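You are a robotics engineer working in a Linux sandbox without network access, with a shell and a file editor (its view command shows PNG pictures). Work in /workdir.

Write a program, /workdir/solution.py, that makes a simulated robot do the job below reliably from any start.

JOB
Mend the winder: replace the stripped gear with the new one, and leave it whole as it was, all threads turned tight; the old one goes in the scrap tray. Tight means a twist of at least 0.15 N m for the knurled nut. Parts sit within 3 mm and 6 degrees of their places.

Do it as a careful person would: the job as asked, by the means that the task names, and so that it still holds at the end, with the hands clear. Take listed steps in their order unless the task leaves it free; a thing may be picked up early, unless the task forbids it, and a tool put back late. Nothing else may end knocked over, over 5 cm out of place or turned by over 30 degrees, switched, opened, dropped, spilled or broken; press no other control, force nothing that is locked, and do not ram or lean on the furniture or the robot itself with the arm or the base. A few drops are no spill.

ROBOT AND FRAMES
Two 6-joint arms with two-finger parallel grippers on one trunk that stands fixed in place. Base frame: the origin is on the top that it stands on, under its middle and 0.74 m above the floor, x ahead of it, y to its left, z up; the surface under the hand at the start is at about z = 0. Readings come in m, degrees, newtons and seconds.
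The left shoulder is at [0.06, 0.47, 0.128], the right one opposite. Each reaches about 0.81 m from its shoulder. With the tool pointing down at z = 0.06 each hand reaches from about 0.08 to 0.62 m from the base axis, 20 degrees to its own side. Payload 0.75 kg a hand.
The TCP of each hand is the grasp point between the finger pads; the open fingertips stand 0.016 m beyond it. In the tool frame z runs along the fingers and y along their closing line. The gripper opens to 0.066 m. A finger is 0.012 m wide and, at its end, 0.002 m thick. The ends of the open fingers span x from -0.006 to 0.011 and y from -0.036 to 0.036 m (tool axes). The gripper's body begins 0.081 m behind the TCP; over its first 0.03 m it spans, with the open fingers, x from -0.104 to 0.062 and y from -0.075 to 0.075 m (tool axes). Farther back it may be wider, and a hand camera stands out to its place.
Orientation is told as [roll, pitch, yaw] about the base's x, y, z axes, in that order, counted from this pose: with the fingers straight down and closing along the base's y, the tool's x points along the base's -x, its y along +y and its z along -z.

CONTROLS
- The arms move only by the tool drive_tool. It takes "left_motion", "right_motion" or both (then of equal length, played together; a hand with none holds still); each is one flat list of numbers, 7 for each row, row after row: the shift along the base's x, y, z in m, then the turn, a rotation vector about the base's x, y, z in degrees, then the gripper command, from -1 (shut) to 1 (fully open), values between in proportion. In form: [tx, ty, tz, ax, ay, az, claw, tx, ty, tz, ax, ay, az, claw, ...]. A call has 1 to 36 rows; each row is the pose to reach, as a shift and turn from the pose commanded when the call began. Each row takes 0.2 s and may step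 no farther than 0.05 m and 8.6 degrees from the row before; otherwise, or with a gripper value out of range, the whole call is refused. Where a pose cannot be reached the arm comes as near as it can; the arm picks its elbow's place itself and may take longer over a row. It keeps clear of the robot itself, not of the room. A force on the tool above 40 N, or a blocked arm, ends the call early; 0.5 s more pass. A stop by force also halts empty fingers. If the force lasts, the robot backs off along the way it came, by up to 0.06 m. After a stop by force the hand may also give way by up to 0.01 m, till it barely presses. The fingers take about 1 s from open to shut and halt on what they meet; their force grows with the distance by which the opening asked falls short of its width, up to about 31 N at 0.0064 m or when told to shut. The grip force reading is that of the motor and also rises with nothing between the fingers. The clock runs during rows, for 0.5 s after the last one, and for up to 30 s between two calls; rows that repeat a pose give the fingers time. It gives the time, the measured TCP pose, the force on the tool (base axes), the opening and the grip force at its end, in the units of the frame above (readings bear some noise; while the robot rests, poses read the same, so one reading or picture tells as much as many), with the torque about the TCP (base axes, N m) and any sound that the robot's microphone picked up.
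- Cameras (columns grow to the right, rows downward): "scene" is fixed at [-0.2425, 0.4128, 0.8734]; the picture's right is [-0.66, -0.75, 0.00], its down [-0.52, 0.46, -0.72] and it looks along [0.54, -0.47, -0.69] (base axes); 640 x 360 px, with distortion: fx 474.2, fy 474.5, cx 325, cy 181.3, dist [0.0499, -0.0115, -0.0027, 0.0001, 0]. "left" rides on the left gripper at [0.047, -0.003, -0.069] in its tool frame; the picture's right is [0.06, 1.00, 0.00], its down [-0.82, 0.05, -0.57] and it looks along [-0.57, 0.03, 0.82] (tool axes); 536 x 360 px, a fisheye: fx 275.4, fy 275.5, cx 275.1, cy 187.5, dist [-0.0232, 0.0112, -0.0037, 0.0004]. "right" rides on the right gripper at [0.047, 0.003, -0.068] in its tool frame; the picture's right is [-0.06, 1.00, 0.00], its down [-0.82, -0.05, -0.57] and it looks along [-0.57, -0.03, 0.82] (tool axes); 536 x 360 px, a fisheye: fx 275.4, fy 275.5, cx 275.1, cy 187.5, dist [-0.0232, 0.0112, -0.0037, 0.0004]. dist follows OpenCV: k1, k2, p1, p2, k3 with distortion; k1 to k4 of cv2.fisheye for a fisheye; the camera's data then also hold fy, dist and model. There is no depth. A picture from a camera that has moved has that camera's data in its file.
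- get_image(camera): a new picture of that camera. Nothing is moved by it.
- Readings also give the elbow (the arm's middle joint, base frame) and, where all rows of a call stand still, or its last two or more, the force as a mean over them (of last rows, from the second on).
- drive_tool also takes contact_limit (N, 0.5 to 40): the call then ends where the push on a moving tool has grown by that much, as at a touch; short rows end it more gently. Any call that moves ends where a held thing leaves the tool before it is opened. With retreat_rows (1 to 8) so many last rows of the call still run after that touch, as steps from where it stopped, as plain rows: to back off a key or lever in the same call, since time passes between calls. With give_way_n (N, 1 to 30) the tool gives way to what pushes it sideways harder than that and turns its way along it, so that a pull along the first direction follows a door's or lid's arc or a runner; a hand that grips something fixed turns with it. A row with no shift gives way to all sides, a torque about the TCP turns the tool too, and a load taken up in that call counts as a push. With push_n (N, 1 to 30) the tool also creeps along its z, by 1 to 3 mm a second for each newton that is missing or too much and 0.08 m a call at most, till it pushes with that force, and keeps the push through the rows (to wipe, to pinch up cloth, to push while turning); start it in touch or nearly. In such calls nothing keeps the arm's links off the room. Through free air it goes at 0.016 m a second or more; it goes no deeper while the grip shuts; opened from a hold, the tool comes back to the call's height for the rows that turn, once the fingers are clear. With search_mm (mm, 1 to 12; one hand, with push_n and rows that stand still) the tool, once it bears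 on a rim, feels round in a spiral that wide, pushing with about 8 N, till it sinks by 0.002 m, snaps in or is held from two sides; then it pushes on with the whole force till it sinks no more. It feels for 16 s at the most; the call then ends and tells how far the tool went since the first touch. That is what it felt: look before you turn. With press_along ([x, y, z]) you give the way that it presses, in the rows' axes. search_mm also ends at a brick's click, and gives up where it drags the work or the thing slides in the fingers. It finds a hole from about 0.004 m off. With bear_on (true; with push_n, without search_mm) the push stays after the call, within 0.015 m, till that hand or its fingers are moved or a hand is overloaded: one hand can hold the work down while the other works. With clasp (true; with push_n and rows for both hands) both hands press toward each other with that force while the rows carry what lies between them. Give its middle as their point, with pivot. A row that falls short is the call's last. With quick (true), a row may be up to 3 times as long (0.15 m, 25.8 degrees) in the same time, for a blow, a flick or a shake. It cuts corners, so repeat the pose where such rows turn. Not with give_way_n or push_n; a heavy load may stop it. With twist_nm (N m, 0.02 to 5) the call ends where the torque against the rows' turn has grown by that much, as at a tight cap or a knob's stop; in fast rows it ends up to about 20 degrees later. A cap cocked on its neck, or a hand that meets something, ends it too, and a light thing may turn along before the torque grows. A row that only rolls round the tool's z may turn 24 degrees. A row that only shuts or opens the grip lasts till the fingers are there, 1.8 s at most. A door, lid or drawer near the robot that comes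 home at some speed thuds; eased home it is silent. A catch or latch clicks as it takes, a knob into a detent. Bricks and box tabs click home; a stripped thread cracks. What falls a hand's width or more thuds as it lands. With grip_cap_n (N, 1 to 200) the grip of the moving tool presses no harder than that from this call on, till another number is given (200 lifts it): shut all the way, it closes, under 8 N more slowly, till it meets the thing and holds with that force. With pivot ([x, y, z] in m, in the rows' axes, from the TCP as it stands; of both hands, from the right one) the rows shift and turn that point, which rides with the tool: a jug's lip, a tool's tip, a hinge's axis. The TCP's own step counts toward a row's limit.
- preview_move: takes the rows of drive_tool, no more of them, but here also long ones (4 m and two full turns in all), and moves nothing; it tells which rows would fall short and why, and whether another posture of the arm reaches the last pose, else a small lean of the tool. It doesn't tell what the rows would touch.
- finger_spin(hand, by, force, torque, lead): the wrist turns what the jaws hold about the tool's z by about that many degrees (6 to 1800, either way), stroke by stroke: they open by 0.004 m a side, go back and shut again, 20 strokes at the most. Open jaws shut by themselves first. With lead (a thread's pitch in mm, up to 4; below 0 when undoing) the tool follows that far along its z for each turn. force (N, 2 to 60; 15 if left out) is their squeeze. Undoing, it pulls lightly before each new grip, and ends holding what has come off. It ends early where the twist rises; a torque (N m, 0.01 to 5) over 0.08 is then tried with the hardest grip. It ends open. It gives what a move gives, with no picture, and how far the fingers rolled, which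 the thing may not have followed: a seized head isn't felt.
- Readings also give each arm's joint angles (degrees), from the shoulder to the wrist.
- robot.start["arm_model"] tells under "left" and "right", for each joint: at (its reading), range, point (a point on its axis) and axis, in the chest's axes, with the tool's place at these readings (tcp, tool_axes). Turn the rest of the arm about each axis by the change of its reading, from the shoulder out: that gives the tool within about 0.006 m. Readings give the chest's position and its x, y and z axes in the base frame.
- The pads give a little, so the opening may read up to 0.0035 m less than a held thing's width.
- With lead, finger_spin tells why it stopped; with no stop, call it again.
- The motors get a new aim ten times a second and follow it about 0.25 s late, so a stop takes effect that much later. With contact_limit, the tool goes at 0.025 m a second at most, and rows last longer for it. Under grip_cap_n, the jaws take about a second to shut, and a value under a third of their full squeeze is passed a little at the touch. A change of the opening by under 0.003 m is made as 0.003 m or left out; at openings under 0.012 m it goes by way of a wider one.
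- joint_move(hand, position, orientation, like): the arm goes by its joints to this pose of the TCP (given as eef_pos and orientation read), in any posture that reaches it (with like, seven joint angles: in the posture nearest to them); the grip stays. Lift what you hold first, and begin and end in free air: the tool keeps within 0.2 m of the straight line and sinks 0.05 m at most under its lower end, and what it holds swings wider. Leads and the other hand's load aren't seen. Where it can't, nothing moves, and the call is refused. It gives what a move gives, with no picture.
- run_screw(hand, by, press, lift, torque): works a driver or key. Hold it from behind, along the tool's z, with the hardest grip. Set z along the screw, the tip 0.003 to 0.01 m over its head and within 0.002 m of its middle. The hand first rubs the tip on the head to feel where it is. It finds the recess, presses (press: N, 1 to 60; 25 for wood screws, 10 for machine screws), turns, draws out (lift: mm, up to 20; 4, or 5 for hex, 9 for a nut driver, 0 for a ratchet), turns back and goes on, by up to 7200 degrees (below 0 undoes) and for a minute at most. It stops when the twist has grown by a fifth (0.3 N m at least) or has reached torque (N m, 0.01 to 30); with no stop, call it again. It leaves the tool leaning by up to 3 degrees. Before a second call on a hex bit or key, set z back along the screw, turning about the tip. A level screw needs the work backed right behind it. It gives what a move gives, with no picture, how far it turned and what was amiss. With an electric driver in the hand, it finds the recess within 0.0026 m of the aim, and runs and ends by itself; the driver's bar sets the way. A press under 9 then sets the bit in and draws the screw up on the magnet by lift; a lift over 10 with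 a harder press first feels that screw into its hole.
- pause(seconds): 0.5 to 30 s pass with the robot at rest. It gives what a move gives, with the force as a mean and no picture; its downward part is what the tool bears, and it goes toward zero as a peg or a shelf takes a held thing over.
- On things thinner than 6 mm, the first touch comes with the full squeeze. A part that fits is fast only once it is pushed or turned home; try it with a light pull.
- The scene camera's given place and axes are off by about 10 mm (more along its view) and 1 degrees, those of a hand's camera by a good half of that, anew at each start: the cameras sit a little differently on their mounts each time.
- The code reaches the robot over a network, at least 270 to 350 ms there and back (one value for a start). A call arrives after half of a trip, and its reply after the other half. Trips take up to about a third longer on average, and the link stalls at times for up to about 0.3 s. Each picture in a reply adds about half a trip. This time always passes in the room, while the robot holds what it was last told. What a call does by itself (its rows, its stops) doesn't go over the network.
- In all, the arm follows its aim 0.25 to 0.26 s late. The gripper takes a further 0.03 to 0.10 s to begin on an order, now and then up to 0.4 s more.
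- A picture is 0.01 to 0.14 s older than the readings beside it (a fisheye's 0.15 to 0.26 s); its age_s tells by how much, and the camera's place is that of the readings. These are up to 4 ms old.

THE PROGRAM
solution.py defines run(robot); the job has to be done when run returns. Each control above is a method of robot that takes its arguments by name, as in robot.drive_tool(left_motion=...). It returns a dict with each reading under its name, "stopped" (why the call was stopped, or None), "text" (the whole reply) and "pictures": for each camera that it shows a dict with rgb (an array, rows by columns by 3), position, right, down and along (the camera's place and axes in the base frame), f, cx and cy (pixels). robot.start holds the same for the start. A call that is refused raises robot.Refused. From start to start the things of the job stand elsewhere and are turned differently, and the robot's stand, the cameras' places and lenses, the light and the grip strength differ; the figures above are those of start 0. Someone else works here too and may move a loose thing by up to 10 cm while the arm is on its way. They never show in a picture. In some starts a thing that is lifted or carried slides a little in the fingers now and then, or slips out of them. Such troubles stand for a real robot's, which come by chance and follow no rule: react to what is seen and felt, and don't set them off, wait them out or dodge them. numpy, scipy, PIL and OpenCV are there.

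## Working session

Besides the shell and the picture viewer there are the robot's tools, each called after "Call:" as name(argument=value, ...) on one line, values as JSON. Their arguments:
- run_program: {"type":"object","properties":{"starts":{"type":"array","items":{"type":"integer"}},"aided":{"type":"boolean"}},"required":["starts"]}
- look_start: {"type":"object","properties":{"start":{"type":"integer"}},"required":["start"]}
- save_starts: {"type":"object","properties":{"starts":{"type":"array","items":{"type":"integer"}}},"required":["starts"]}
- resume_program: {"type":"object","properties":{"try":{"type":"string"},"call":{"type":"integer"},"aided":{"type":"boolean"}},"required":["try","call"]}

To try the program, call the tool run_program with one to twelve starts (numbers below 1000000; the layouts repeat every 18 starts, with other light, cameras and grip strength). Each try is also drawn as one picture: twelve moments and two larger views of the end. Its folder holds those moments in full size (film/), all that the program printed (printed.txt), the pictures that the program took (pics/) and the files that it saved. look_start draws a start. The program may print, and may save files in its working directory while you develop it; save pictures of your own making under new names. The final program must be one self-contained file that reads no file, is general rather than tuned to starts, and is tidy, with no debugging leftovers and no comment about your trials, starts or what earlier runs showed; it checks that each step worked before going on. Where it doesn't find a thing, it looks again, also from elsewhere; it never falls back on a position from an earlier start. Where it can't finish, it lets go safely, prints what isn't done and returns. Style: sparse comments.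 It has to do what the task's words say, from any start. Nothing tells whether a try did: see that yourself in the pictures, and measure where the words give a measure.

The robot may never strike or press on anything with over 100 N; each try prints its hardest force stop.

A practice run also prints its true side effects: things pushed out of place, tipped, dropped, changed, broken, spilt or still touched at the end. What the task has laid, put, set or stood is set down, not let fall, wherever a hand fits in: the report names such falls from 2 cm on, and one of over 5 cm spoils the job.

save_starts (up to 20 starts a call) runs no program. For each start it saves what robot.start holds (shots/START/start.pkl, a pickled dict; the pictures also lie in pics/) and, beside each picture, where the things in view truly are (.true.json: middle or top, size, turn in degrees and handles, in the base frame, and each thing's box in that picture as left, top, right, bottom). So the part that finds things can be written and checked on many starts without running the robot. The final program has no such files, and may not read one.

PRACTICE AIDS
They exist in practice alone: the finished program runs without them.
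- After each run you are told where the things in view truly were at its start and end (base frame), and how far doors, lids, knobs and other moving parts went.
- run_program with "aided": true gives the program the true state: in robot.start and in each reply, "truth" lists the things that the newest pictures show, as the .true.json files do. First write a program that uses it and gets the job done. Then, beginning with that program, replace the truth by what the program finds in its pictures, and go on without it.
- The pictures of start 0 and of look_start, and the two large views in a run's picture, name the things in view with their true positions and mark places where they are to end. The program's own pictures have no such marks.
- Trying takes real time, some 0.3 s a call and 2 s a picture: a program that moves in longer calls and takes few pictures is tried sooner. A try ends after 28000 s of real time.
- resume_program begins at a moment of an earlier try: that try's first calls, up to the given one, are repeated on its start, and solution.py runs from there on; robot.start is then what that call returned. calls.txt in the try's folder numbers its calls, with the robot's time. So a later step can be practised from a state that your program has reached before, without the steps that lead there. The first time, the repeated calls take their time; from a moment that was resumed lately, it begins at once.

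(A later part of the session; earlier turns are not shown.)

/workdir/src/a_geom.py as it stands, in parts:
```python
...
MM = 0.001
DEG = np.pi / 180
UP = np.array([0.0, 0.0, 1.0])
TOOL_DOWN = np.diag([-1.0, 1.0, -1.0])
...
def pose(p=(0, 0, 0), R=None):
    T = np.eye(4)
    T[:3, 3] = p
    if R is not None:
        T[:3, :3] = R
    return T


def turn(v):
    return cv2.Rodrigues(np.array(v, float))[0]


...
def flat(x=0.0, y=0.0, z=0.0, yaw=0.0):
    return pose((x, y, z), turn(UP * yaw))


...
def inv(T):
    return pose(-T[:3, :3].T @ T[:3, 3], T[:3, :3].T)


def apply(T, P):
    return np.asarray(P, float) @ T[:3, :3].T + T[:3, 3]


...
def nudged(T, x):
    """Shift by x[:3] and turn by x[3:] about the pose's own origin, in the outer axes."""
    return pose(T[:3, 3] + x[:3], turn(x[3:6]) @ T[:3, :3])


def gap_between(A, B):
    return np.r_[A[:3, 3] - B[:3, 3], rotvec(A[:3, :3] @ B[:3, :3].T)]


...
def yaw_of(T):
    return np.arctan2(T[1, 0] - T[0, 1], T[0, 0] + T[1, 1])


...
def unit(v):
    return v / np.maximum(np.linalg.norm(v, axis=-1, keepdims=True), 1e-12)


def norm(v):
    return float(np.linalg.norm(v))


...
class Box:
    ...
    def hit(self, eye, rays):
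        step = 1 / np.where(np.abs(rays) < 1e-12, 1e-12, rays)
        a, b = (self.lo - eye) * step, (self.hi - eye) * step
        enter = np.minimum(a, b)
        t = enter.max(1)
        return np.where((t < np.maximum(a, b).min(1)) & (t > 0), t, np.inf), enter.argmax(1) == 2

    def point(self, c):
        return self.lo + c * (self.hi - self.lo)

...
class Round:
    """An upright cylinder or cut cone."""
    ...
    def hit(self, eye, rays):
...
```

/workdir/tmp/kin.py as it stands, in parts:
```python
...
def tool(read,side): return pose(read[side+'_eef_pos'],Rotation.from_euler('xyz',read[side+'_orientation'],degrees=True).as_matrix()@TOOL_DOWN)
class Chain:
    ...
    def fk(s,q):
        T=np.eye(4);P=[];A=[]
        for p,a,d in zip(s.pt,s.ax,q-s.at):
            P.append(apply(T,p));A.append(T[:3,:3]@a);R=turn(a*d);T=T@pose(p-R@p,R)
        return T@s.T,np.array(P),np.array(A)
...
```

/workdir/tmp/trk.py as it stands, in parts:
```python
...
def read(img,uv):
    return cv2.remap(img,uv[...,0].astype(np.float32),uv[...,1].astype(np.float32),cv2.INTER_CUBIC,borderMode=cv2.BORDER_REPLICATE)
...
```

View /workdir/tmp/a.png

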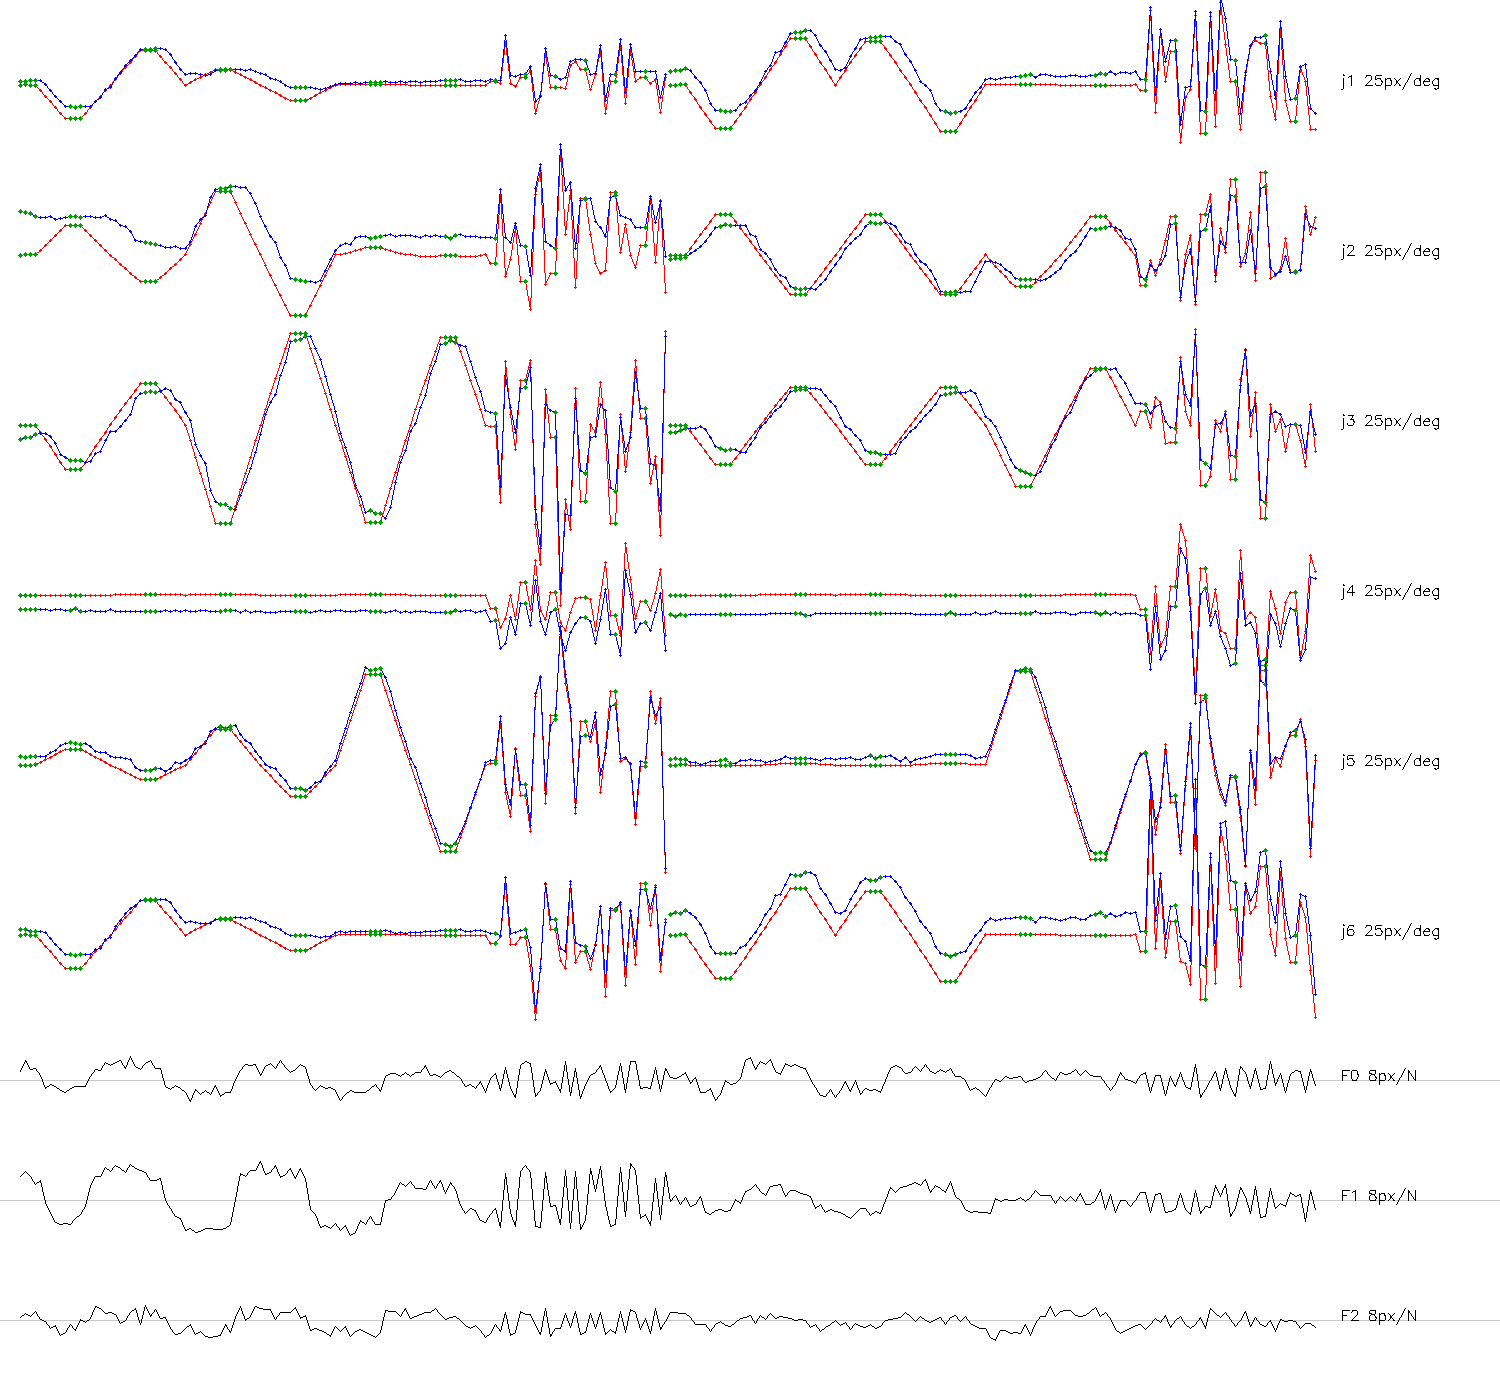

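```bash
cd /workdir; ls -l --time-style=full-iso runs/005_start10 shots/18 shots/35 solution.py | cut -c30-120; cat > tmp/fr2.py <<'E'
import numpy as np
from scipy.optimize import least_squares
np.set_printoptions(linewidth=200,suppress=True)
R=np.load('tmp/fr.npy');n=len(R)
for seg in(R[:n//2],R[n//2:]):
    c=seg[:,2:8];r=seg[:,8:14];mv=seg[1:,0]==0
    for j in range(6):
        f=lambda x:(np.clip(r[:-1,j],c[1:,j]+x[0]-x[1],c[1:,j]+x[0]+x[1])-r[1:,j])[mv]
        e=r[:,j]-c[:,j]
        x=least_squares(f,[e.mean(),0.1]).x
        print(j+1,'q',c[0,j].round(),'off,band',x.round(2),'res sd',f(x).std().round(3),'rand part',f(x)[-30:].std().round(3))
print(R[:40,[0,1,14,15,16,17,18,19]].round(1)[:14])
E
python3 tmp/fr2.py
```

```text
 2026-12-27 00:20:43.758972467 +0000 solution.py



632 1970-01-01 00:00:00.000000000 +0000 calls.txt
096 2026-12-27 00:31:49.596141242 +0000 film
330 1970-01-01 00:00:00.000000000 +0000 film.png
448 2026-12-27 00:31:21.713138777 +0000 log.pkl
096 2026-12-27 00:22:01.775436138 +0000 pics
  0 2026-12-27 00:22:01.756875885 +0000 printed.txt
364 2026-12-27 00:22:01.252976875 +0000 solution.py



096 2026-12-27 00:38:17.648157610 +0000 pics
924 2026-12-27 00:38:17.819565099 +0000 start.pkl



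096 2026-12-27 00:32:52.960143915 +0000 pics
939 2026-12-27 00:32:53.094872848 +0000 start.pkl
1 q 66.0 off,band [0.28 0.2 ] res sd 0.068 rand part 0.094
2 q 21.0 off,band [0.86 0.72] res sd 0.1 rand part 0.139
3 q 67.0 off,band [0.11 0.54] res sd 0.203 rand part 0.26
4 q 0.0 off,band [-0.77  0.13] res sd 0.072 rand part 0.12
5 q 92.0 off,band [0.22 0.15] res sd 0.17 rand part 0.242
6 q 66.0 off,band [0.29 0.27] res sd 0.083 rand part 0.13
1 q 45.0 off,band [0.52 0.32] res sd 0.103 rand part 0.135
2 q -13.0 off,band [-0.1   0.38] res sd 0.109 rand part 0.148
3 q 125.0 off,band [0.24 0.48] res sd 0.117 rand part 0.14
4 q 0.0 off,band [-0.64  0.19] res sd 0.088 rand part 0.155
5 q 68.0 off,band [0.18 0.13] res sd 0.103 rand part 0.153
6 q 45.0 off,band [0.79 0.33] res sd 0.149 rand part 0.217
[[  1.   10.8   2.    2.2 -11.1   1.1   2.9   0.3]
 [  1.   12.6   1.8   2.  -11.    2.5   3.6   0.8]
 [  1.   15.4   1.6   1.9 -10.8   1.3   3.    0.5]
 [  1.   20.3   1.3   1.5 -10.4   1.5   1.9   1.1]
 [  0.   21.4  -0.8   1.3 -10.3   0.6   2.4   0.1]
 [  0.   22.4  -1.6   0.8 -10.3  -1.1  -0.3  -0.2]
 [  0.   23.4  -1.8  -0.3  -9.9  -0.5  -1.5  -1. ]
 [  0.   24.4  -1.9  -0.5  -7.6  -0.8  -2.8  -0.7]
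 [  0.   25.5  -2.1  -0.4  -5.5  -1.3  -3.   -1.9]
 [  0.   26.6  -2.6  -0.9  -5.3  -1.6  -2.9  -1.5]
 [  1.   27.9  -2.4  -0.8  -5.1  -1.1  -3.1  -0.6]
 [  1.   29.8  -2.2  -0.6  -4.9  -0.8  -2.3  -1.3]
 [  1.   32.6  -2.2  -0.5  -4.8  -0.8  -1.8   0.1]
 [  0.   33.6  -0.1  -0.4  -4.7  -0.8  -0.8  -0.3]]
```

```bash
cd /workdir; cat > tmp/fr3.py <<'E'
from kin import *
D=pickle.load(open('runs/005_start10/log.pkl','rb'));ch=Chain(D['start'],'right')
def jac(q):
    T,P,A=ch.fk(q);return np.vstack([np.cross(A,T[:3,3]-P).T,A.T])
R=np.load('tmp/fr.npy');n=len(R)
for seg in(R[:n//2],R[n//2:]):
    tau=np.array([jac(r[8:14]*DEG).T@r[17:23] for r in seg]);e=(seg[:,2:8]-seg[:,8:14])*DEG
    for j in range(6):
        k,c=np.polyfit(e[:,j],tau[:,j],1);print(j+1,'k',k.round(1),'zero at deg',(-c/k/DEG).round(2),'sd',(tau[:,j]-k*e[:,j]-c).std().round(3),'range',np.percentile(tau[:,j],[10,90]).round(2))
print(ch.fk(R[0,8:14]*DEG))
E
python3 tmp/fr3.py
```

```text
1 k -8.2 zero at deg -0.47 sd 0.215 range [-0.29  0.23]
2 k 18.1 zero at deg -1.24 sd 0.318 range [-0.41  0.6 ]
3 k -84.5 zero at deg -0.1 sd 0.43 range [-1.1   1.16]
4 k 0.2 zero at deg 3.33 sd 0.096 range [-0.15  0.11]
5 k 85.4 zero at deg -0.18 sd 0.523 range [-0.83  0.72]
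6 k -7.0 zero at deg -0.29 sd 0.023 range [-0.05  0.05]
1 k -6.2 zero at deg -0.8 sd 0.142 range [-0.2   0.16]
2 k -1.0 zero at deg 3.08 sd 0.208 range [-0.2  0.3]
3 k -72.4 zero at deg -0.2 sd 0.294 range [-0.76  0.87]
4 k -2.2 zero at deg 0.02 sd 0.109 range [-0.16  0.11]
5 k 23.2 zero at deg -0.17 sd 0.316 range [-0.44  0.4 ]
6 k -4.0 zero at deg -0.85 sd 0.026 range [-0.04  0.04]
(array([[-0.99999695,  0.00169592, -0.00179338,  0.252     ],
       [ 0.00174533,  0.99960868, -0.02791855, -0.0478    ],
       [ 0.00174533, -0.0279216 , -0.99960859,  0.1889    ],
       [ 0.        ,  0.        ,  0.        ,  1.        ]]), array([[ 0.0598    , -0.47      ,  0.0799    ],
       [ 0.0598    , -0.47      ,  0.1279    ],
       [ 0.12922851, -0.31571499,  0.38270584],
       [ 0.21140211, -0.13336254,  0.38659609],
       [ 0.25246415, -0.04222943,  0.38854671],
       [ 0.25213568, -0.04516075,  0.28387403]]), array([[ 0.        ,  0.        ,  1.        ],
       [-0.91180425,  0.41062515,  0.        ],
       [-0.91180425,  0.41062515,  0.        ],
       [ 0.41055683,  0.91162687,  0.01948182],
       [-0.91170546,  0.41074227, -0.00916173],
       [-0.00259277, -0.027919  , -0.99960683]]))
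```

```bash
cd /workdir; sed -i '/^from scipy.ndimage/d' src/a_geom.py; cat > src/b_vision.py <<'E'

# ---------------------------------------------------------------- pictures

TABLE, CREAM, SLATE, GREEN, GOLD, WOOD, RED, DARK, WHITE, BLUE, STEEL = range(11)
# Mean and spread of log(R/G), log(B/G) and log brightness, counted from the table top's.
PAINT = np.array([
    [0.00, 0.00, -0.10, 0.030, 0.035, 0.40],
    [0.05, -0.08, -0.10, 0.035, 0.040, 0.45],
    [-0.19, 0.11, -0.50, 0.070, 0.060, 0.40],
    [-0.60, 0.00, -0.70, 0.180, 0.090, 0.40],
    [0.22, -0.68, -0.40, 0.120, 0.160, 0.50],
    [0.22, -0.35, -0.35, 0.060, 0.080, 0.35],
    [0.85, -0.05, -0.80, 0.220, 0.100, 0.40],
    [0.00, 0.00, -1.35, 0.100, 0.100, 0.30],
    [0.00, 0.03, 0.15, 0.030, 0.035, 0.25],
    [-0.28, 0.38, -0.40, 0.100, 0.120, 0.40],
    [0.00, 0.03, -0.30, 0.040, 0.050, 0.50]], np.float32)
ACROSS = np.array([[0, 1], [-1, 0]])


def tone(rgb):
    level = np.log(np.maximum(rgb, 0) + 8)
    return np.stack([level[..., 0] - level[..., 1], level[..., 2] - level[..., 1], level.mean(-1)], -1)


def sample(image, uv):
    uv = uv.astype(np.float32)
    return cv2.remap(image, uv[..., 0], uv[..., 1], cv2.INTER_CUBIC, borderMode=cv2.BORDER_REPLICATE)


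class View:
    def __init__(self, picture, white=None):
        self.rgb = picture["rgb"].astype(np.float32)
        self.f = np.array([picture["f"], picture["fy"]])
        self.centre = np.array([picture["cx"], picture["cy"]])
        self.lens = np.array(picture["dist"], float)
        self.fisheye = picture["model"] == "fisheye"
        u, _, vt = np.linalg.svd(np.array([picture["right"], picture["down"], picture["along"]]).T)
        self.told = pose(picture["position"], u @ vt)
        self.height, self.width = self.rgb.shape[:2]
        self.free = np.ones((self.height, self.width), np.uint8)
        if self.fisheye:
            y, x = np.mgrid[:self.height, :self.width]
            self.free[np.hypot(x - self.centre[0], y - self.centre[1]) > 1.04 * self.f[0]] = 0
        self.raw = tone(cv2.GaussianBlur(self.rgb, (0, 0), 1.0))
        self.white = white

    def table_tone(self, cam, scene=()):
        """The commonest light tone where the table should be in sight."""
        uv = np.mgrid[4:self.width:5, 4:self.height:5].reshape(2, -1).T
        uv = uv[self.sees(uv)]
        rays = self.rays(uv)
        depth, colour, _, _ = cast(cam, rays, scene)
        at = apply(cam, rays * depth[:, None])
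        uv = uv[(colour == TABLE) & (np.abs(at[:, 0] - 0.27) < 0.22) & (np.abs(at[:, 1]) < 0.45)]
        if len(uv) < 200:
            return None
        tones = self.raw[uv[:, 1], uv[:, 0]]
        tones = tones[tones[:, 2] > np.percentile(tones[:, 2], 80) - 0.35]
        white = np.median(tones, 0)
        for _ in range(4):
            off = np.linalg.norm(tones[:, :2] - white[:2], axis=1)
            white = np.median(tones[off <= max(0.035, np.percentile(off, 20))], 0)
        return white

    def misfit(self, colour, tones=None):
        tones = self.raw if tones is None else tones
        return (((tones - self.white - PAINT[colour, ..., :3]) / PAINT[colour, ..., 3:]) ** 2).sum(-1)

    def project(self, P):
        if not self.fisheye:
            K = np.array([[self.f[0], 0, self.centre[0]], [0, self.f[1], self.centre[1]], [0, 0, 1]])
            return cv2.projectPoints(P, np.zeros(3), np.zeros(3), K, self.lens)[0][:, 0]
        r = np.maximum(np.hypot(P[:, 0], P[:, 1]), 1e-9)
        a = np.arctan2(r, P[:, 2])
        return self.centre + self.f * P[:, :2] * (a * self.bend(np.minimum(a, 1.5)) / r)[:, None]

    def bend(self, a):
        k, a2 = self.lens, a * a
        return 1 + a2 * (k[0] + a2 * (k[1] + a2 * (k[2] + a2 * k[3])))

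    def rays(self, uv):
        m = (uv - self.centre) / self.f
        if not self.fisheye:
            return unit(np.c_[cv2.undistortPoints(m[:, None], np.eye(3), self.lens)[:, 0], np.ones(len(m))])
        a = r = np.maximum(np.linalg.norm(m, axis=1), 1e-9)
        for _ in range(3):
            a = r / self.bend(np.minimum(a, 1.5))
        return np.c_[m * (np.sin(a) / r)[:, None], np.cos(a)]

    def sees(self, uv):
        x, y = np.round(uv).astype(int).T
        inside = (x > 2) & (x < self.width - 3) & (y > 2) & (y < self.height - 3)
        return inside & (self.free[y.clip(0, self.height - 1), x.clip(0, self.width - 1)] > 0)

    def on_level(self, cam, uv, z):
        rays = self.rays(np.atleast_2d(uv).astype(float)) @ cam[:3, :3].T
        return cam[:3, 3] + rays * ((z - cam[2, 3]) / np.minimum(rays[:, 2], -1e-3))[:, None]

    def normals(self, P, ways):
        uv = self.project(P)
        return uv, unit(self.project(P + 1e-4 * ways) - uv) @ ACROSS

    def profiles(self, uv, normals, reach):
        """Along each normal: the places tried, the colours before and after, and the slope between."""
        s = np.arange(-reach - 3, reach + 3.1, 0.5)
        at = uv[:, None] + s[:, None] * normals[:, None]
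        rgb = sum(sample(self.rgb, at + k * (normals @ ACROSS)[:, None]) for k in (-1.2, 0, 1.2)) / 3
        cut = [rgb[:, k:k + len(s) - 12] for k in range(13)]
        before, after = sum(cut[:4]) / 4, sum(cut[9:]) / 4
        slope = ((cut[7] + cut[8] - cut[4] - cut[5]) * unit(after - before)).sum(-1) / 3
        return s[6:-6], before, after, slope


def best_step(s, slope, score):
    """The best scoring peak of each slope, to a fraction of a pixel."""
    peak = np.zeros(slope.shape, bool)
    peak[:, 1:-1] = (slope[:, 1:-1] >= slope[:, :-2]) & (slope[:, 1:-1] > slope[:, 2:])
    score = score * peak
    i, k = np.arange(len(slope)), score.argmax(1).clip(1, len(s) - 2)
    a, b, c = slope[i, k - 1], slope[i, k], slope[i, k + 1]
    return s[k] + (0.25 * (a - c) / np.minimum(a - 2 * b + c, -1e-6)).clip(-0.5, 0.5), score[i, k]


def cast(cam, rays, scene):
    """What each ray meets first: its distance, colour, whether it faces up, and the part's index."""
    rays = rays @ cam[:3, :3].T
    depth = np.where(rays[:, 2] < -1e-6, -cam[2, 3] / np.minimum(rays[:, 2], -1e-6), 9.0)
    colour, top, owner = np.full(len(rays), TABLE), np.ones(len(rays), bool), np.full(len(rays), -1)
    for i, (T, solids) in enumerate(scene):
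        eye, ways = apply(inv(T), cam[:3, 3]), rays @ T[:3, :3]
        for solid in solids:
            middle, radius = solid.bounds()
            along = ways @ (middle - eye)
            k = np.flatnonzero(along ** 2 > (middle - eye) @ (middle - eye) - radius ** 2)
            t, cap = solid.hit(eye, ways[k])
            near = t < depth[k]
            k = k[near]
            depth[k], colour[k], top[k], owner[k] = t[near], solid.colour, cap[near], i
    return depth, colour, top, owner


class Edges:
    """Points on the edges of a scene that a camera should see, and where the picture has them."""

    def __init__(self, view, cam, scene, wanted, reach):
        rows = [np.zeros((0, 14))]
        for i in wanted:
            M = inv(cam) @ scene[i][0]
            eye = inv(M)[:3, 3]
            for j, solid in enumerate(scene[i][1]):
                if solid.edges:
                    spots, ways = solid.outline(eye, 3 * MM)
                    P = solid.point(spots)
                    rows.append(np.c_[np.tile([i, j], (len(P), 1)), spots, P, apply(M, P), ways @ M[:3, :3].T])
        rows = np.vstack(rows)
        uv, n = view.normals(rows[:, 8:11], rows[:, 11:])
        keep = view.sees(uv + 3 * n) & view.sees(uv - 3 * n)
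        rows, uv, n = rows[keep], uv[keep], n[keep]
        probes = uv[:, None] + np.array([-2.6, -0.6, 0, 0.6, 2.6])[:, None] * n[:, None]
        depth, colour, top, _ = (a.reshape(-1, 5) for a in cast(cam, view.rays(probes.reshape(-1, 2)), scene))
        crease = (top[:, 0] == top[:, 1]) & (top[:, 3] == top[:, 4]) & (top[:, 1] != top[:, 3])
        keep = ((depth[:, 2] > np.linalg.norm(rows[:, 8:11], axis=1) - 0.7 * MM)
                & (colour[:, 0] == colour[:, 1]) & (colour[:, 3] == colour[:, 4])
                & ((colour[:, 1] != colour[:, 3]) | crease))
        self.rows, self.uv, self.normal = rows[keep], uv[keep], n[keep]
        self.owner, self.point = self.rows[:, 0].astype(int), self.rows[:, 5:8]
        self.aim, self.found = self.uv, np.zeros(len(self.uv), bool)
        self.sharp = colour[keep, 1] != colour[keep, 3]
        if keep.any():
            self.seek(view, colour[keep][:, [1, 3]], top[keep][:, [1, 3]].astype(float), reach)

    def seek(self, view, colour, top, reach):
        s, before, after, slope = view.profiles(self.uv, self.normal, reach)
        before, after = tone(before), tone(after)
        a, b = PAINT[colour[:, 0]], PAINT[colour[:, 1]]
        change = b[:, :3] - a[:, :3]
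        change[:, 2] += 0.4 * (top[:, 1] - top[:, 0])
        weight = change / (a[:, 3:] ** 2 + b[:, 3:] ** 2)
        weight /= (weight * change).sum(1, keepdims=True)
        step = ((after - before) * weight[:, None]).sum(-1)
        miss = view.misfit(colour[:, :1], before) + view.misfit(colour[:, 1:], after)
        score = np.minimum(step, 1.2) * np.exp(-miss / 40 - 0.3 * (s / reach) ** 2) * (slope > 3) * slope / (abs(slope) + 6)
        shift, score = best_step(s, slope, score)
        self.aim, self.found = self.uv + shift[:, None] * self.normal, score > 0.15

    def offsets(self, view, cam, poses):
        M = (inv(cam) @ np.array(poses))[self.owner]
        P = (M[:, :3, :3] @ self.point[:, :, None])[:, :, 0] + M[:, :3, 3]
        return ((view.project(P) - self.aim) * self.normal).sum(1)


def robust_step(residual, x, information, scale, use, noise=1.0):
    """One Gauss-Newton step with outliers weighted down and a prior around zero."""
    r0 = residual(x)[use]
    J = np.array([(residual(x + 1e-5 * e)[use] - r0) / 1e-5 for e in np.eye(len(x))]).T
    step = np.zeros(len(x))
    for _ in range(6):
        w = 1 / (1 + ((r0 + J @ step) / scale) ** 2) / noise ** 2
        H = (J.T * w) @ J + information
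        step = -np.linalg.solve(H, (J.T * w) @ r0 + information @ x)
    return x + step, H


# ---------------------------------------------------------------- fingers

def finger_corners(gap, side):
    """One finger's outline from its far root over the tip to its near shoulder, in the tool frame."""
    corners = np.array([[-12.9, 0, -41.6], [-3.1, 0, 16], [6.9, 0, 16], [6.9, 1.5, 16], [16.4, 11.5, -21.6]]) * MM
    return (corners + [0, gap / 2, 0]) * [1, side, 1]


def finger_edges(gap):
    points, ways = [], []
    for side in (1, -1):
        c = finger_corners(gap, side)
        for a, b, t in ((0, 1, np.linspace(0.2, 0.96, 25)), (1, 2, np.linspace(0.2, 0.8, 10)),
                        (3, 4, np.linspace(0.06, 0.7, 20))):
            points.append(c[a] + t[:, None] * (c[b] - c[a]))
            ways.append(np.tile(-side * unit(c[b] - c[a]), (len(t), 1)))
    return np.vstack(points), np.vstack(ways)


def hide_fingers(view, mount, gap):
    hidden = np.zeros_like(view.free)
    for side in (1, -1):
        c = finger_corners(gap, side)
        shoulder, out = c[3] + 0.7 * (c[4] - c[3]), np.array([0, 0.15 * side, 0])
        root = c[0] + 0.5 * (c[0] - c[1])
        ring = np.array([root, c[1], c[2], c[3], shoulder, shoulder + out, root + out, root])
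        P = np.vstack([np.linspace(a, b, 12) for a, b in zip(ring, ring[1:])])
        cv2.fillPoly(hidden, [np.round(view.project(apply(inv(mount), P))).astype(np.int32)], 1)
    view.free[cv2.dilate(hidden, np.ones((5, 5), np.uint8)) > 0] = 0


def find_mount(view, told, gap):
    """The camera's true place on the hand, from the fingers in its picture; None if they are unclear."""
    points, ways = finger_edges(gap)

    def outline(x):
        M = inv(nudged(told, x))
        return view.normals(apply(M, points), ways @ M[:3, :3].T)

    def contrast(x):
        uv, n = outline(x)
        inside, outside = sample(view.raw[..., 2], np.array([uv - 4 * n, uv + 4 * n]))
        return (outside - inside).clip(-1, 1).sum()

    grid = np.mgrid[-12:12.1:1.5, -12:12.1:1.5, -12:12.1:6].reshape(3, -1).T * MM
    x = max((np.r_[told[:3, :3] @ g, 0, 0, 0] for g in grid), key=contrast)
    information = np.diag(1 / np.array([4 * MM] * 3 + [0.6 * DEG] * 3) ** 2)
    for reach in (12, 8, 5, 3, 2, 2):
        uv, n = outline(x)
        s, before, after, slope = view.profiles(uv, n, reach)
        shift, score = best_step(s, slope, slope * (after.sum(-1) > before.sum(-1)) / (before.mean(-1) + 10))
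        aim, use = uv + shift[:, None] * n, (score > 0.2) & view.sees(uv)
        x, _ = robust_step(lambda y: ((outline(y)[0] - aim) * n).sum(1), x, information, 0.2 * reach, use, 0.5)
    good = use & (np.abs(((outline(x)[0] - aim) * n).sum(1)) < 0.8)
    tips = np.r_[25:35, 80:90]
    return nudged(told, x) if good.mean() > 0.75 and good[tips].mean() > 0.7 else None

E
python3 - <<'E'
s=open('/workdir/src/a_geom.py').read()
s=s.replace('''    def point(self, c):
        return self.lo''','''    def bounds(self):
        return (self.lo + self.hi) / 2, norm(self.hi - self.lo) / 2

    def point(self, c):
        return self.lo''')
s=s.replace('''    def point(self, c):
        r = self.r0''','''    def bounds(self):
        return np.r_[self.at, (self.z0 + self.z1) / 2], np.hypot(max(self.r0, self.r1), (self.z1 - self.z0) / 2)

    def point(self, c):
        r = self.r0''')
open('/workdir/src/a_geom.py','w').write(s)
E
cat > src/c_model.py <<'E'

# ---------------------------------------------------------------- the winder, in mm, x from crank to cone

class Part:
    def __init__(self, name, solids, home=(0, 0, 0)):
        self.name, self.solids = name, solids
        self.home = pose(np.array(home) * MM)
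        self.place(None, np.eye(4), FIXED)

    def place(self, parent, T, slack):
        """parent carries the part (None is the table); slack is how far T may be off, in the parent's axes."""
        self.parent, self.T, self.slack = parent, T, np.array(slack, float)


def slack(xy, z, tilt, yaw):
    return np.array([xy * MM, xy * MM, z * MM, tilt * DEG, tilt * DEG, yaw * DEG])


FIXED = slack(0, 0, 0, 0)


def make_parts():
    body = [Box(SLATE, (-134, -59.2, 3.4), (134, 59.2, 17.9)), Box(CREAM, (-120, -51.5, 17.9), (90, 51.5, 44)),
            Round(DARK, -55, 0, 44, 78, 7.5), Round(DARK, 41, 0, 44, 70, 7.5, edges=False)]
    nut = [Round(GOLD, 0, 0, 0, 13.8, 13)]
    parts = [
        Part("winder", body),
        Part("cover", [Box(CREAM, (-105, -51.5, 0), (105, 51.5, 5)), Box(CREAM, (4.4, -29.5, 5), (15.2, 29.5, 21))], (-15, 0, 44)),
        Part("cone nut", nut, (77, -33, 49)),
        Part("crank nut", nut, (-105.1, 33, 49)),
        Part("crank", [Round(RED, 0, 0, 0, 21.8, 11.8), Box(RED, (-48, -6.8, 15), (0, 6.8, 20)),
                       Round(WOOD, -48.3, 0, 21.5, 52.8, 8.7)], (-55.1, 0, 64)),
        Part("cone", [Round(GREEN, 0, 0, 0, 14, 12, edges=False), Round(GREEN, 0, 0, 14, 17.7, 29.9),
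                      Round(GREEN, 0, 0, 17.7, 96, 19.7, 14.3)], (41, 0, 56))]
    return {part.name: part for part in parts}

E
cat > src/d_arm.py <<'E'

# ---------------------------------------------------------------- arms

JOINTS = [0, 1, 3, 4, 5, 6]
OPEN = 0.066


def read_pose(reply, side):
    R = Rotation.from_euler("xyz", reply[side + "_orientation"], degrees=True).as_matrix()
    return pose(reply[side + "_eef_pos"], R @ TOOL_DOWN)


class Arm:
    """One arm. Its joints read q but truly stand at q + bias, and trail their command by lead."""

    def __init__(self, robot, side):
        self.robot, self.side = robot, side
        start = robot.start
        model, chest = start["arm_model"][side], np.array(start["chest position"])
        self.zero = np.array(model["at"])[JOINTS] * DEG
        self.limits = np.array(model["range"])[JOINTS] * DEG
        self.points = np.array(model["point"])[JOINTS] + chest
        self.axes = unit(np.array(model["axis"])[JOINTS])
        u, _, vt = np.linalg.svd(np.array(model["tool_axes"]).T)
        self.tool = pose(model["tcp"] + chest, u @ vt)
        self.shoulder = self.points[1]
        self.length = norm(self.points[2] - self.points[1]) + norm(self.points[4] - self.points[2])
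        self.wrist = norm(self.tool[:3, 3] - self.points[4])
        self.bias, self.lead, self.grit = np.zeros(6), np.zeros(6), np.ones(6)
        self.take(start)
        self.seen_at = self.q
        self.opening = self.gap
        self.mount = inv(read_pose(start, side)) @ View(start["pictures"][side]).told
        self.white = self.holding = None

    def chain(self, q):
        T, points, axes = np.eye(4), [], []
        for p, a, angle in zip(self.points, self.axes, q - self.zero):
            points.append(apply(T, p))
            axes.append(T[:3, :3] @ a)
            R = turn(a * angle)
            T = T @ pose(p - R @ p, R)
        return T @ self.tool, np.array(points), np.array(axes)

    def forward(self, q):
        return self.chain(q)[0]

    def jacobian(self, q):
        T, points, axes = self.chain(q)
        return T, np.vstack([np.cross(axes, T[:3, 3] - points).T, axes.T])

    def solve(self, goal, q):
        for _ in range(25):
            T, J = self.jacobian(q)
            step = np.linalg.solve(J.T @ J + 2e-5 * np.eye(6), J.T @ gap_between(goal, T))
            q = q + step * min(1, 0.3 / max(norm(step), 1e-9))
            if norm(step) < 2e-4:
                break
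        return q

    def take(self, reply):
        """Note a reply's readings; the pose is read more finely than the joints, so it refines them."""
        q = np.array(reply[self.side + "_joint angles"])[JOINTS] * DEG
        T, J = self.jacobian(q)
        w = 1 / np.array([0.1 * MM] * 3 + [0.06 * DEG] * 3) ** 2
        error = gap_between(read_pose(reply, self.side), T)
        self.q = q + np.linalg.solve((J.T * w) @ J + np.eye(6) / (0.08 * DEG) ** 2, (J.T * w) @ error)
        self.gap = reply[self.side + "_finger_gap"]
        self.squeeze = reply[self.side + "_grasp_force"]
        self.force = np.array(reply[self.side + "_wrist_force"])
        self.reply = reply

    @property
    def hand(self):
        return self.forward(self.q + self.bias)

    def spare_reach(self, p):
        """How much farther the arm could stretch with the hand upright at p."""
        return self.length - norm(p + UP * self.wrist - self.shoulder)

    def within_reach(self, p, margin=0.006):
        rise = p[2] + self.wrist - self.shoulder[2]
        most = np.sqrt((self.length - margin) ** 2 - rise ** 2)
        out = p[:2] - self.shoulder[:2]
        return np.r_[self.shoulder[:2] + out * min(1, most / norm(out)), p[2]]

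    def friction(self, q):
        """How far each joint trails its command while it moves; the shoulder's share grows with its load."""
        out = norm((self.chain(q)[1][4] - self.shoulder)[:2])
        return self.grit * np.array([0.25, 0.1 + 1.3 * out, 0.5, 0.15, 0.15, 0.28]) * DEG

    def run(self, path, openings=None, **options):
        """Send joint readings to be reached, one a row, with the commands set ahead by the friction."""
        origin = self.forward(self.q + self.lead)
        q, lead, rows = self.q, self.lead, []
        openings = [self.opening] * len(path) if openings is None else openings
        for goal, opening in zip(path, openings):
            band, move = self.friction(goal), goal - q
            going = np.abs(move) > 0.03 * DEG
            way = np.sign(move)
            lead = np.where(going, way * np.maximum(band, way * lead * (np.abs(move) < 0.5 * DEG)), lead)
            q = np.where(going, goal, q)
            row = gap_between(self.forward(q + lead), origin)
            rows += [*row[:3], *(row[3:] / DEG), float(np.clip(2 * opening / OPEN - 1, -1, 1))]
        reply = self.robot.drive_tool(**{self.side + "_motion": [round(float(v), 5) for v in rows]}, **options)
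        before, self.opening = self.q, openings[-1]
        self.take(reply)
        self.lead = q + lead - self.q
        far = (np.abs(self.q - before) > 4 * DEG) | (np.abs(self.lead) > 6 * DEG)
        self.lead[far] = lead[far]
        return reply

    def line(self, goals, pace):
        """Joint readings that take the hand along straight lines through its goals."""
        path, T, q = [], self.hand, self.q + self.bias
        for goal in goals:
            d = gap_between(goal, T)
            n = int(np.ceil(max(norm(d[:3]) / pace, norm(d[3:]) / (7 * DEG), 1e-6)))
            for k in range(1, n + 1):
                step = nudged(T, d * k / n)
                q = self.solve(pose(self.within_reach(step[:3, 3], 0.001), step[:3, :3]), q)
                path.append(q - self.bias)
            T = goal
        return path

    def move(self, *goals, pace=0.035, opening=None, **options):
        path = self.line(goals, pace)
        if opening is not None:
            self.opening = opening
        while path:
            reply = self.run(path[:34] + path[:34][-1:] * (len(path) > 3), **options)
            path = path[34:]
            if reply["stopped"]:
                break
        return reply

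    def settle(self, goal, close=0.6 * MM, tries=4, point=(0, 0, 0)):
        """Edge up to a nearby pose until the given point of the hand is close enough."""
        for _ in range(tries):
            miss = apply(goal, point) - apply(self.hand, point)
            if norm(miss * [1, 1, 0.5]) < close and norm(gap_between(goal, self.hand)[3:]) < 0.7 * DEG:
                return True
            self.move(goal, pace=0.012)
        return False

    def jaws(self, opening, **options):
        return self.run([self.q], [opening], **options)

E
cat > src/e_world.py <<'E'

# ---------------------------------------------------------------- what is where

class World:
    """Keeps the arms' joint errors and the parts' poses in step with the hand cameras' pictures."""

    def __init__(self, robot):
        self.robot = robot
        self.arms = self.left, self.right = Arm(robot, "left"), Arm(robot, "right")
        self.parts = make_parts()
        self.winder = self.parts["winder"]
        for part in self.parts.values():
            if part is not self.winder:
                part.place(self.winder, part.home, FIXED)
        # Covariance of the left and right joint errors and of the winder's x, y and yaw.
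        self.doubt = np.diag(np.r_[np.tile([1.5, 1.5, 1.5, 2.5, 3, 2.5], 2) * DEG, 0.02, 0.02, 4 * DEG] ** 2)

    def where(self, thing):
        if thing is None:
            return np.eye(4)
        return thing.hand if isinstance(thing, Arm) else self.where(thing.parent) @ thing.T

    def hand_over(self, part, parent, loose):
        part.place(parent, inv(self.where(parent)) @ self.where(part), loose)

    def scene(self):
        return [(self.where(part), part.solids) for part in self.parts.values()]

    def picture(self, arm):
        view = View(self.robot.get_image(camera=arm.side)["pictures"][arm.side], arm.white)
        hide_fingers(view, arm.mount, arm.gap)
        if arm.white is None:
            view.white = arm.white = view.table_tone(arm.hand @ arm.mount, self.scene())
        return view

    def align(self, arm, view, span=8):
        """A first guess of the joint errors: the camera's turn that best lays the colours over each other."""
        cam = arm.hand @ arm.mount
        rays = view.rays(np.mgrid[-40:view.width + 40:5, -40:view.height + 40:5].reshape(2, -1).T.astype(float))
        colour = cast(cam, rays, self.scene())[1]
        rays, colour = rays[colour != TABLE], colour[colour != TABLE]
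        odds = np.stack([np.exp(-0.5 * np.minimum(view.misfit(c), 20)) for c in range(STEEL)], -1)
        odds = cv2.GaussianBlur(odds / odds.sum(-1, keepdims=True) * view.free[..., None], (0, 0), 2.5)
        weight = 1 / np.sqrt(np.bincount(colour)[colour])

        def score(v):
            uv = view.project(rays @ turn(v))
            ok = view.sees(uv) & (colour < STEEL)
            x, y = np.round(uv[ok]).astype(int).T
            return odds[y, x, colour[ok]] @ weight[ok]

        best = max(np.mgrid[-span:span + 1:2, -span:span + 1:2, -6:7:6].reshape(3, -1).T * DEG, key=score)
        best = max(best + np.mgrid[-1:1.1:0.5, -1:1.1:0.5, -3:4:3].reshape(3, -1).T * DEG, key=score)
        return arm.solve(cam @ pose(R=turn(best)) @ inv(arm.mount), arm.q + arm.bias) - arm.q - arm.bias

    def look(self, arm, parts=None, view=None, wide=False):
        """Fit the scene to a picture. Returns the share of each part's edges that were found."""
        view = view or self.picture(arm)
        everything = list(self.parts.values())
        wanted = [everything.index(part) for part in parts or everything]
        own = slice(0, 6) if arm is self.left else slice(6, 12)
        drift = 0.08 * DEG + np.minimum(0.012 * np.abs(arm.q - arm.seen_at)[:3].sum(), 0.5 * DEG)
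        doubt = self.doubt.copy()
        doubt[own, own] += np.eye(6) * drift ** 2
        doubt[12:, 12:] += np.diag([0.2 * MM, 0.2 * MM, 0.1 * DEG]) ** 2
        loose = [everything[i] for i in wanted if everything[i].slack.any()]
        spreads = np.concatenate([np.zeros(15)] + [part.slack[part.slack > 0] for part in loose])
        prior = np.diag(spreads ** 2)
        prior[:15, :15] = doubt
        information = np.linalg.inv(prior)
        kept = [a.bias for a in self.arms], [part.T for part in everything]

        def put(x):
            self.left.bias, self.right.bias = kept[0][0] + x[:6], kept[0][1] + x[6:12]
            self.winder.T = nudged(kept[1][0], np.r_[x[12:14], 0, 0, 0, x[14]])
            k = 15
            for part in loose:
                d, free = np.zeros(6), part.slack > 0
                d[free], k = x[k:k + free.sum()], k + free.sum()
                part.T = nudged(kept[1][everything.index(part)], d)
            return arm.hand @ arm.mount, [self.where(part) for part in everything]

        x = np.zeros(len(prior))
        if wide:
            x[own] = self.align(arm, view)
        for reach in (10, 8, 6, 4, 2.5, 2.5) if wide else (8, 5, 3, 2.5):
            edges = Edges(view, put(x)[0], self.scene(), wanted, reach)
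            x, H = robust_step(lambda y: edges.offsets(view, *put(y)), x, information, 0.25 * reach, edges.found)
        good = edges.found & (np.abs(edges.offsets(view, *put(x))) < 1)
        self.doubt, arm.seen_at = np.linalg.inv(H)[:15, :15], arm.q
        self.sight = view, edges, x
        return {part.name: (int(good[edges.owner == i].sum()), int((edges.owner == i).sum()))
                for i, part in enumerate(everything) if (edges.owner == i).any()}

E
cat > src/dev.py <<'E'

# ---------------------------------------------------------------- DEV ONLY
import pickle, os, time
np.set_printoptions(linewidth=200, suppress=True, precision=2)
U = np.array([MM] * 3 + [DEG] * 3)
class Spy:
    def __init__(s, robot):
        s.r = robot; s.start = robot.start; s.Refused = robot.Refused; s.n = 0; s.log = []; s.truth = robot.start.get('truth'); s.clock = 0
    def __getattr__(s, name):
        f = getattr(s.r, name)
        def call(**k):
            s.n += 1
            r = f(**k)
            s.truth = r.get('truth', s.truth); s.clock = r.get('clock', s.clock)
            s.log.append((s.n, name, k, {a: b for a, b in r.items() if a != 'pictures'}))
            if r.get('stopped'): print('   [%d] STOPPED' % s.n, r['stopped'])
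            if name in ('finger_spin',) or 'search_mm' in k or 'push_n' in k or 'sound' in r or 'heard' in r['text']:
                print('   [%d]' % s.n, name, {a: b for a, b in k.items() if 'motion' not in a}, [l for l in r['text'].split('\n') if not l.startswith(('left', 'right', 'chest'))])
            return r
        return call
def draw_sight(w, name):
    view, e, x = w.sight; sc = 2
    im = cv2.resize(view.rgb.astype(np.uint8)[..., ::-1], None, fx=sc, fy=sc, interpolation=cv2.INTER_CUBIC).copy()
    cs, _ = cv2.findContours(cv2.resize(view.free, None, fx=sc, fy=sc), cv2.RETR_LIST, cv2.CHAIN_APPROX_SIMPLE); cv2.drawContours(im, cs, -1, (160, 80, 0))
    for p, a, o in zip(e.uv, e.aim, e.found):
        cv2.circle(im, tuple(np.round((p + .5) * sc - .5).astype(int)), 1, (255, 0, 255) if not o else (0, 255, 0) if norm(a - p) < 1 else (0, 0, 255), -1)
    cv2.imwrite(name, im, [cv2.IMWRITE_JPEG_QUALITY, 90])
class Keep(pickle.Pickler):
    def persistent_id(s, o): return 'robot' if isinstance(o, Spy) else None
def save(obj, name):
    with open(name, 'wb') as f: Keep(f).dump(obj)
def load(name, robot):
    class Un(pickle.Unpickler):
        def persistent_load(s, p): return robot
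        def find_class(s, m, n): return globals()[n] if n in globals() and not m.startswith(('numpy', 'builtins')) else super().find_class(m, n)
    with open(name, 'rb') as f: return Un(f).load()
def true(robot, name):
    return [t for t in robot.truth or [] if t['name'] == name]
E
cat > build.sh <<'E'
#!/bin/bash
# build.sh extra-files... : joins the sources into solution.py
cd /workdir; cat src/[a-z]_*.py "$@" > solution.py
E
chmod +x build.sh
cat > tmp/t1.py <<'E'
import pickle
D=pickle.load(open('runs/004_start10/log.pkl','rb'))
class Fake:
    start=D['start'];Refused=Exception
    def get_image(s,camera): return {'pictures':{camera:s.pic}}
rb=Fake();w=World(rb);w.winder.T=flat(0.223+.01,-0.065-.008,0,-98*DEG);a=w.right
import glob
bad=0
for f in sorted(glob.glob('shots/*/start.pkl'))[:12]:
    d=pickle.load(open(f,'rb'))
    for s in('left','right'):
        v=View(d['pictures'][s]);t=time.time();M=find_mount(v,inv(read_pose(d,s))@v.told,d[s+'_finger_gap'])
        if M is None: print('no mount',f,s)
print('mount time',time.time()-t)
a.mount=find_mount(View(D['log'][0]['pic']),a.mount,.066)
for i,l in enumerate(D['log'][:19]):
    rb.pic=l['pic'];a.take(l['read']);T=a.hand;t=time.time();r=w.look(a,wide=i==0)
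    print(i,'%.2fs'%(time.time()-t),gap_between(a.hand,T)/U,a.bias/DEG,w.winder.T[:2,3]/MM,round(yaw_of(w.winder.T)/DEG,1),sum(x[0] for x in r.values()),sum(x[1] for x in r.values()))
draw_sight(w,'tmp/a.png')
E
cat src/[a-z]_*.py src/dev.py tmp/t1.py > tmp/x.py; python3 tmp/x.py
```

```text
mount time 0.26279568672180176
0 0.30s [ -4.47 -14.99   3.71  -2.97   2.95  -0.92] [-0.95 -0.43  0.05  1.61  4.25  0.05] [215.61 -67.12] -97.6 616 763
1 0.09s [-0.14  0.5  -0.13  0.02  0.02 -0.13] [-0.93 -0.35 -0.04  1.65  4.24  0.2 ] [215.6  -66.87] -97.7 602 751
2 0.09s [ 1.69  3.5  -0.13 -0.47  0.18 -1.95] [-0.98  0.44 -1.1   1.99  4.54  2.26] [215.67 -62.88] -99.9 575 691
3 0.09s [-1.15 -2.55  1.28 -0.12  0.27 -0.15] [-1.09 -0.18 -0.22  2.18  4.5   2.32] [214.35 -66.28] -100.1 519 690
4 0.09s [-1.39  0.36  0.89  0.13  0.08 -0.1 ] [-0.97 -0.27 -0.24  2.31  4.51  2.54] [214.31 -66.09] -100.1 614 713
5 0.08s [-0.53 -0.99 -0.16  0.04 -0.08 -0.04] [-0.91 -0.52  0.17  2.25  4.28  2.64] [214.19 -66.59] -100.1 452 632
6 0.08s [0.32 0.16 0.21 0.1  0.07 0.04] [-1.   -0.54  0.15  2.34  4.24  2.48] [214.15 -66.58] -100.1 476 640
7 0.09s [ 0.35 -0.31  0.11  0.09  0.1  -0.05] [-1.12 -0.62  0.24  2.45  4.19  2.38] [214.14 -66.53] -100.2 514 726
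8 0.09s [ 1.77 -1.25 -0.32  0.11 -0.8   0.22] [-1.08 -0.98  0.74  1.76  3.61  2.23] [214.86 -66.85] -99.9 547 630
9 0.10s [ 1.76 -0.78  0.18  0.52 -0.08  0.04] [-1.46 -1.29  1.09  1.89  3.1   1.78] [215.68 -67.11] -99.9 717 885
10 0.08s [-1.6   0.33 -0.1  -0.23 -0.31  0.  ] [-1.07 -1.3   1.12  1.55  3.15  2.17] [215.62 -66.88] -100.0 441 538
11 0.08s [-0.66  0.04 -0.92 -0.05  0.01 -0.1 ] [-1.   -1.31  1.3   1.55  3.01  2.34] [215.72 -66.03] -100.0 397 458
12 0.10s [ 3.19  0.47  0.01  1.    0.41 -0.09] [-1.75 -1.33  1.33  2.38  2.41  1.62] [215.81 -65.74] -100.1 690 798
13 0.09s [-0.27  0.2  -0.47  0.15  0.46 -0.1 ] [-1.91 -1.24  1.31  2.85  2.46  1.58] [215.75 -65.89] -100.1 678 808
14 0.08s [-0.09  0.5  -0.4  -0.06 -0.03  0.04] [-1.84 -1.12  1.19  2.79  2.49  1.61] [215.74 -65.85] -100.1 546 621
15 0.09s [ 0.24 -0.39  0.06 -0.03  0.02 -0.06] [-1.9  -1.15  1.22  2.8   2.52  1.62] [215.76 -65.77] -100.1 668 791
16 0.09s [-1.5  -0.72  1.04 -0.83 -0.85  0.32] [-1.18 -1.14  0.99  1.7   3.1   2.05] [215.99 -65.52] -99.9 616 715
17 0.10s [-0.99  0.88 -0.34 -0.48  0.93  0.37] [-1.3  -0.45  0.11  2.34  4.11  1.61] [215.69 -66.52] -99.6 551 690
18 0.09s [-0.14  0.25 -0.5  -0.    0.43  0.04] [-1.44 -0.28 -0.06  2.73  4.26  1.47] [215.43 -67.49] -99.5 426 510
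```

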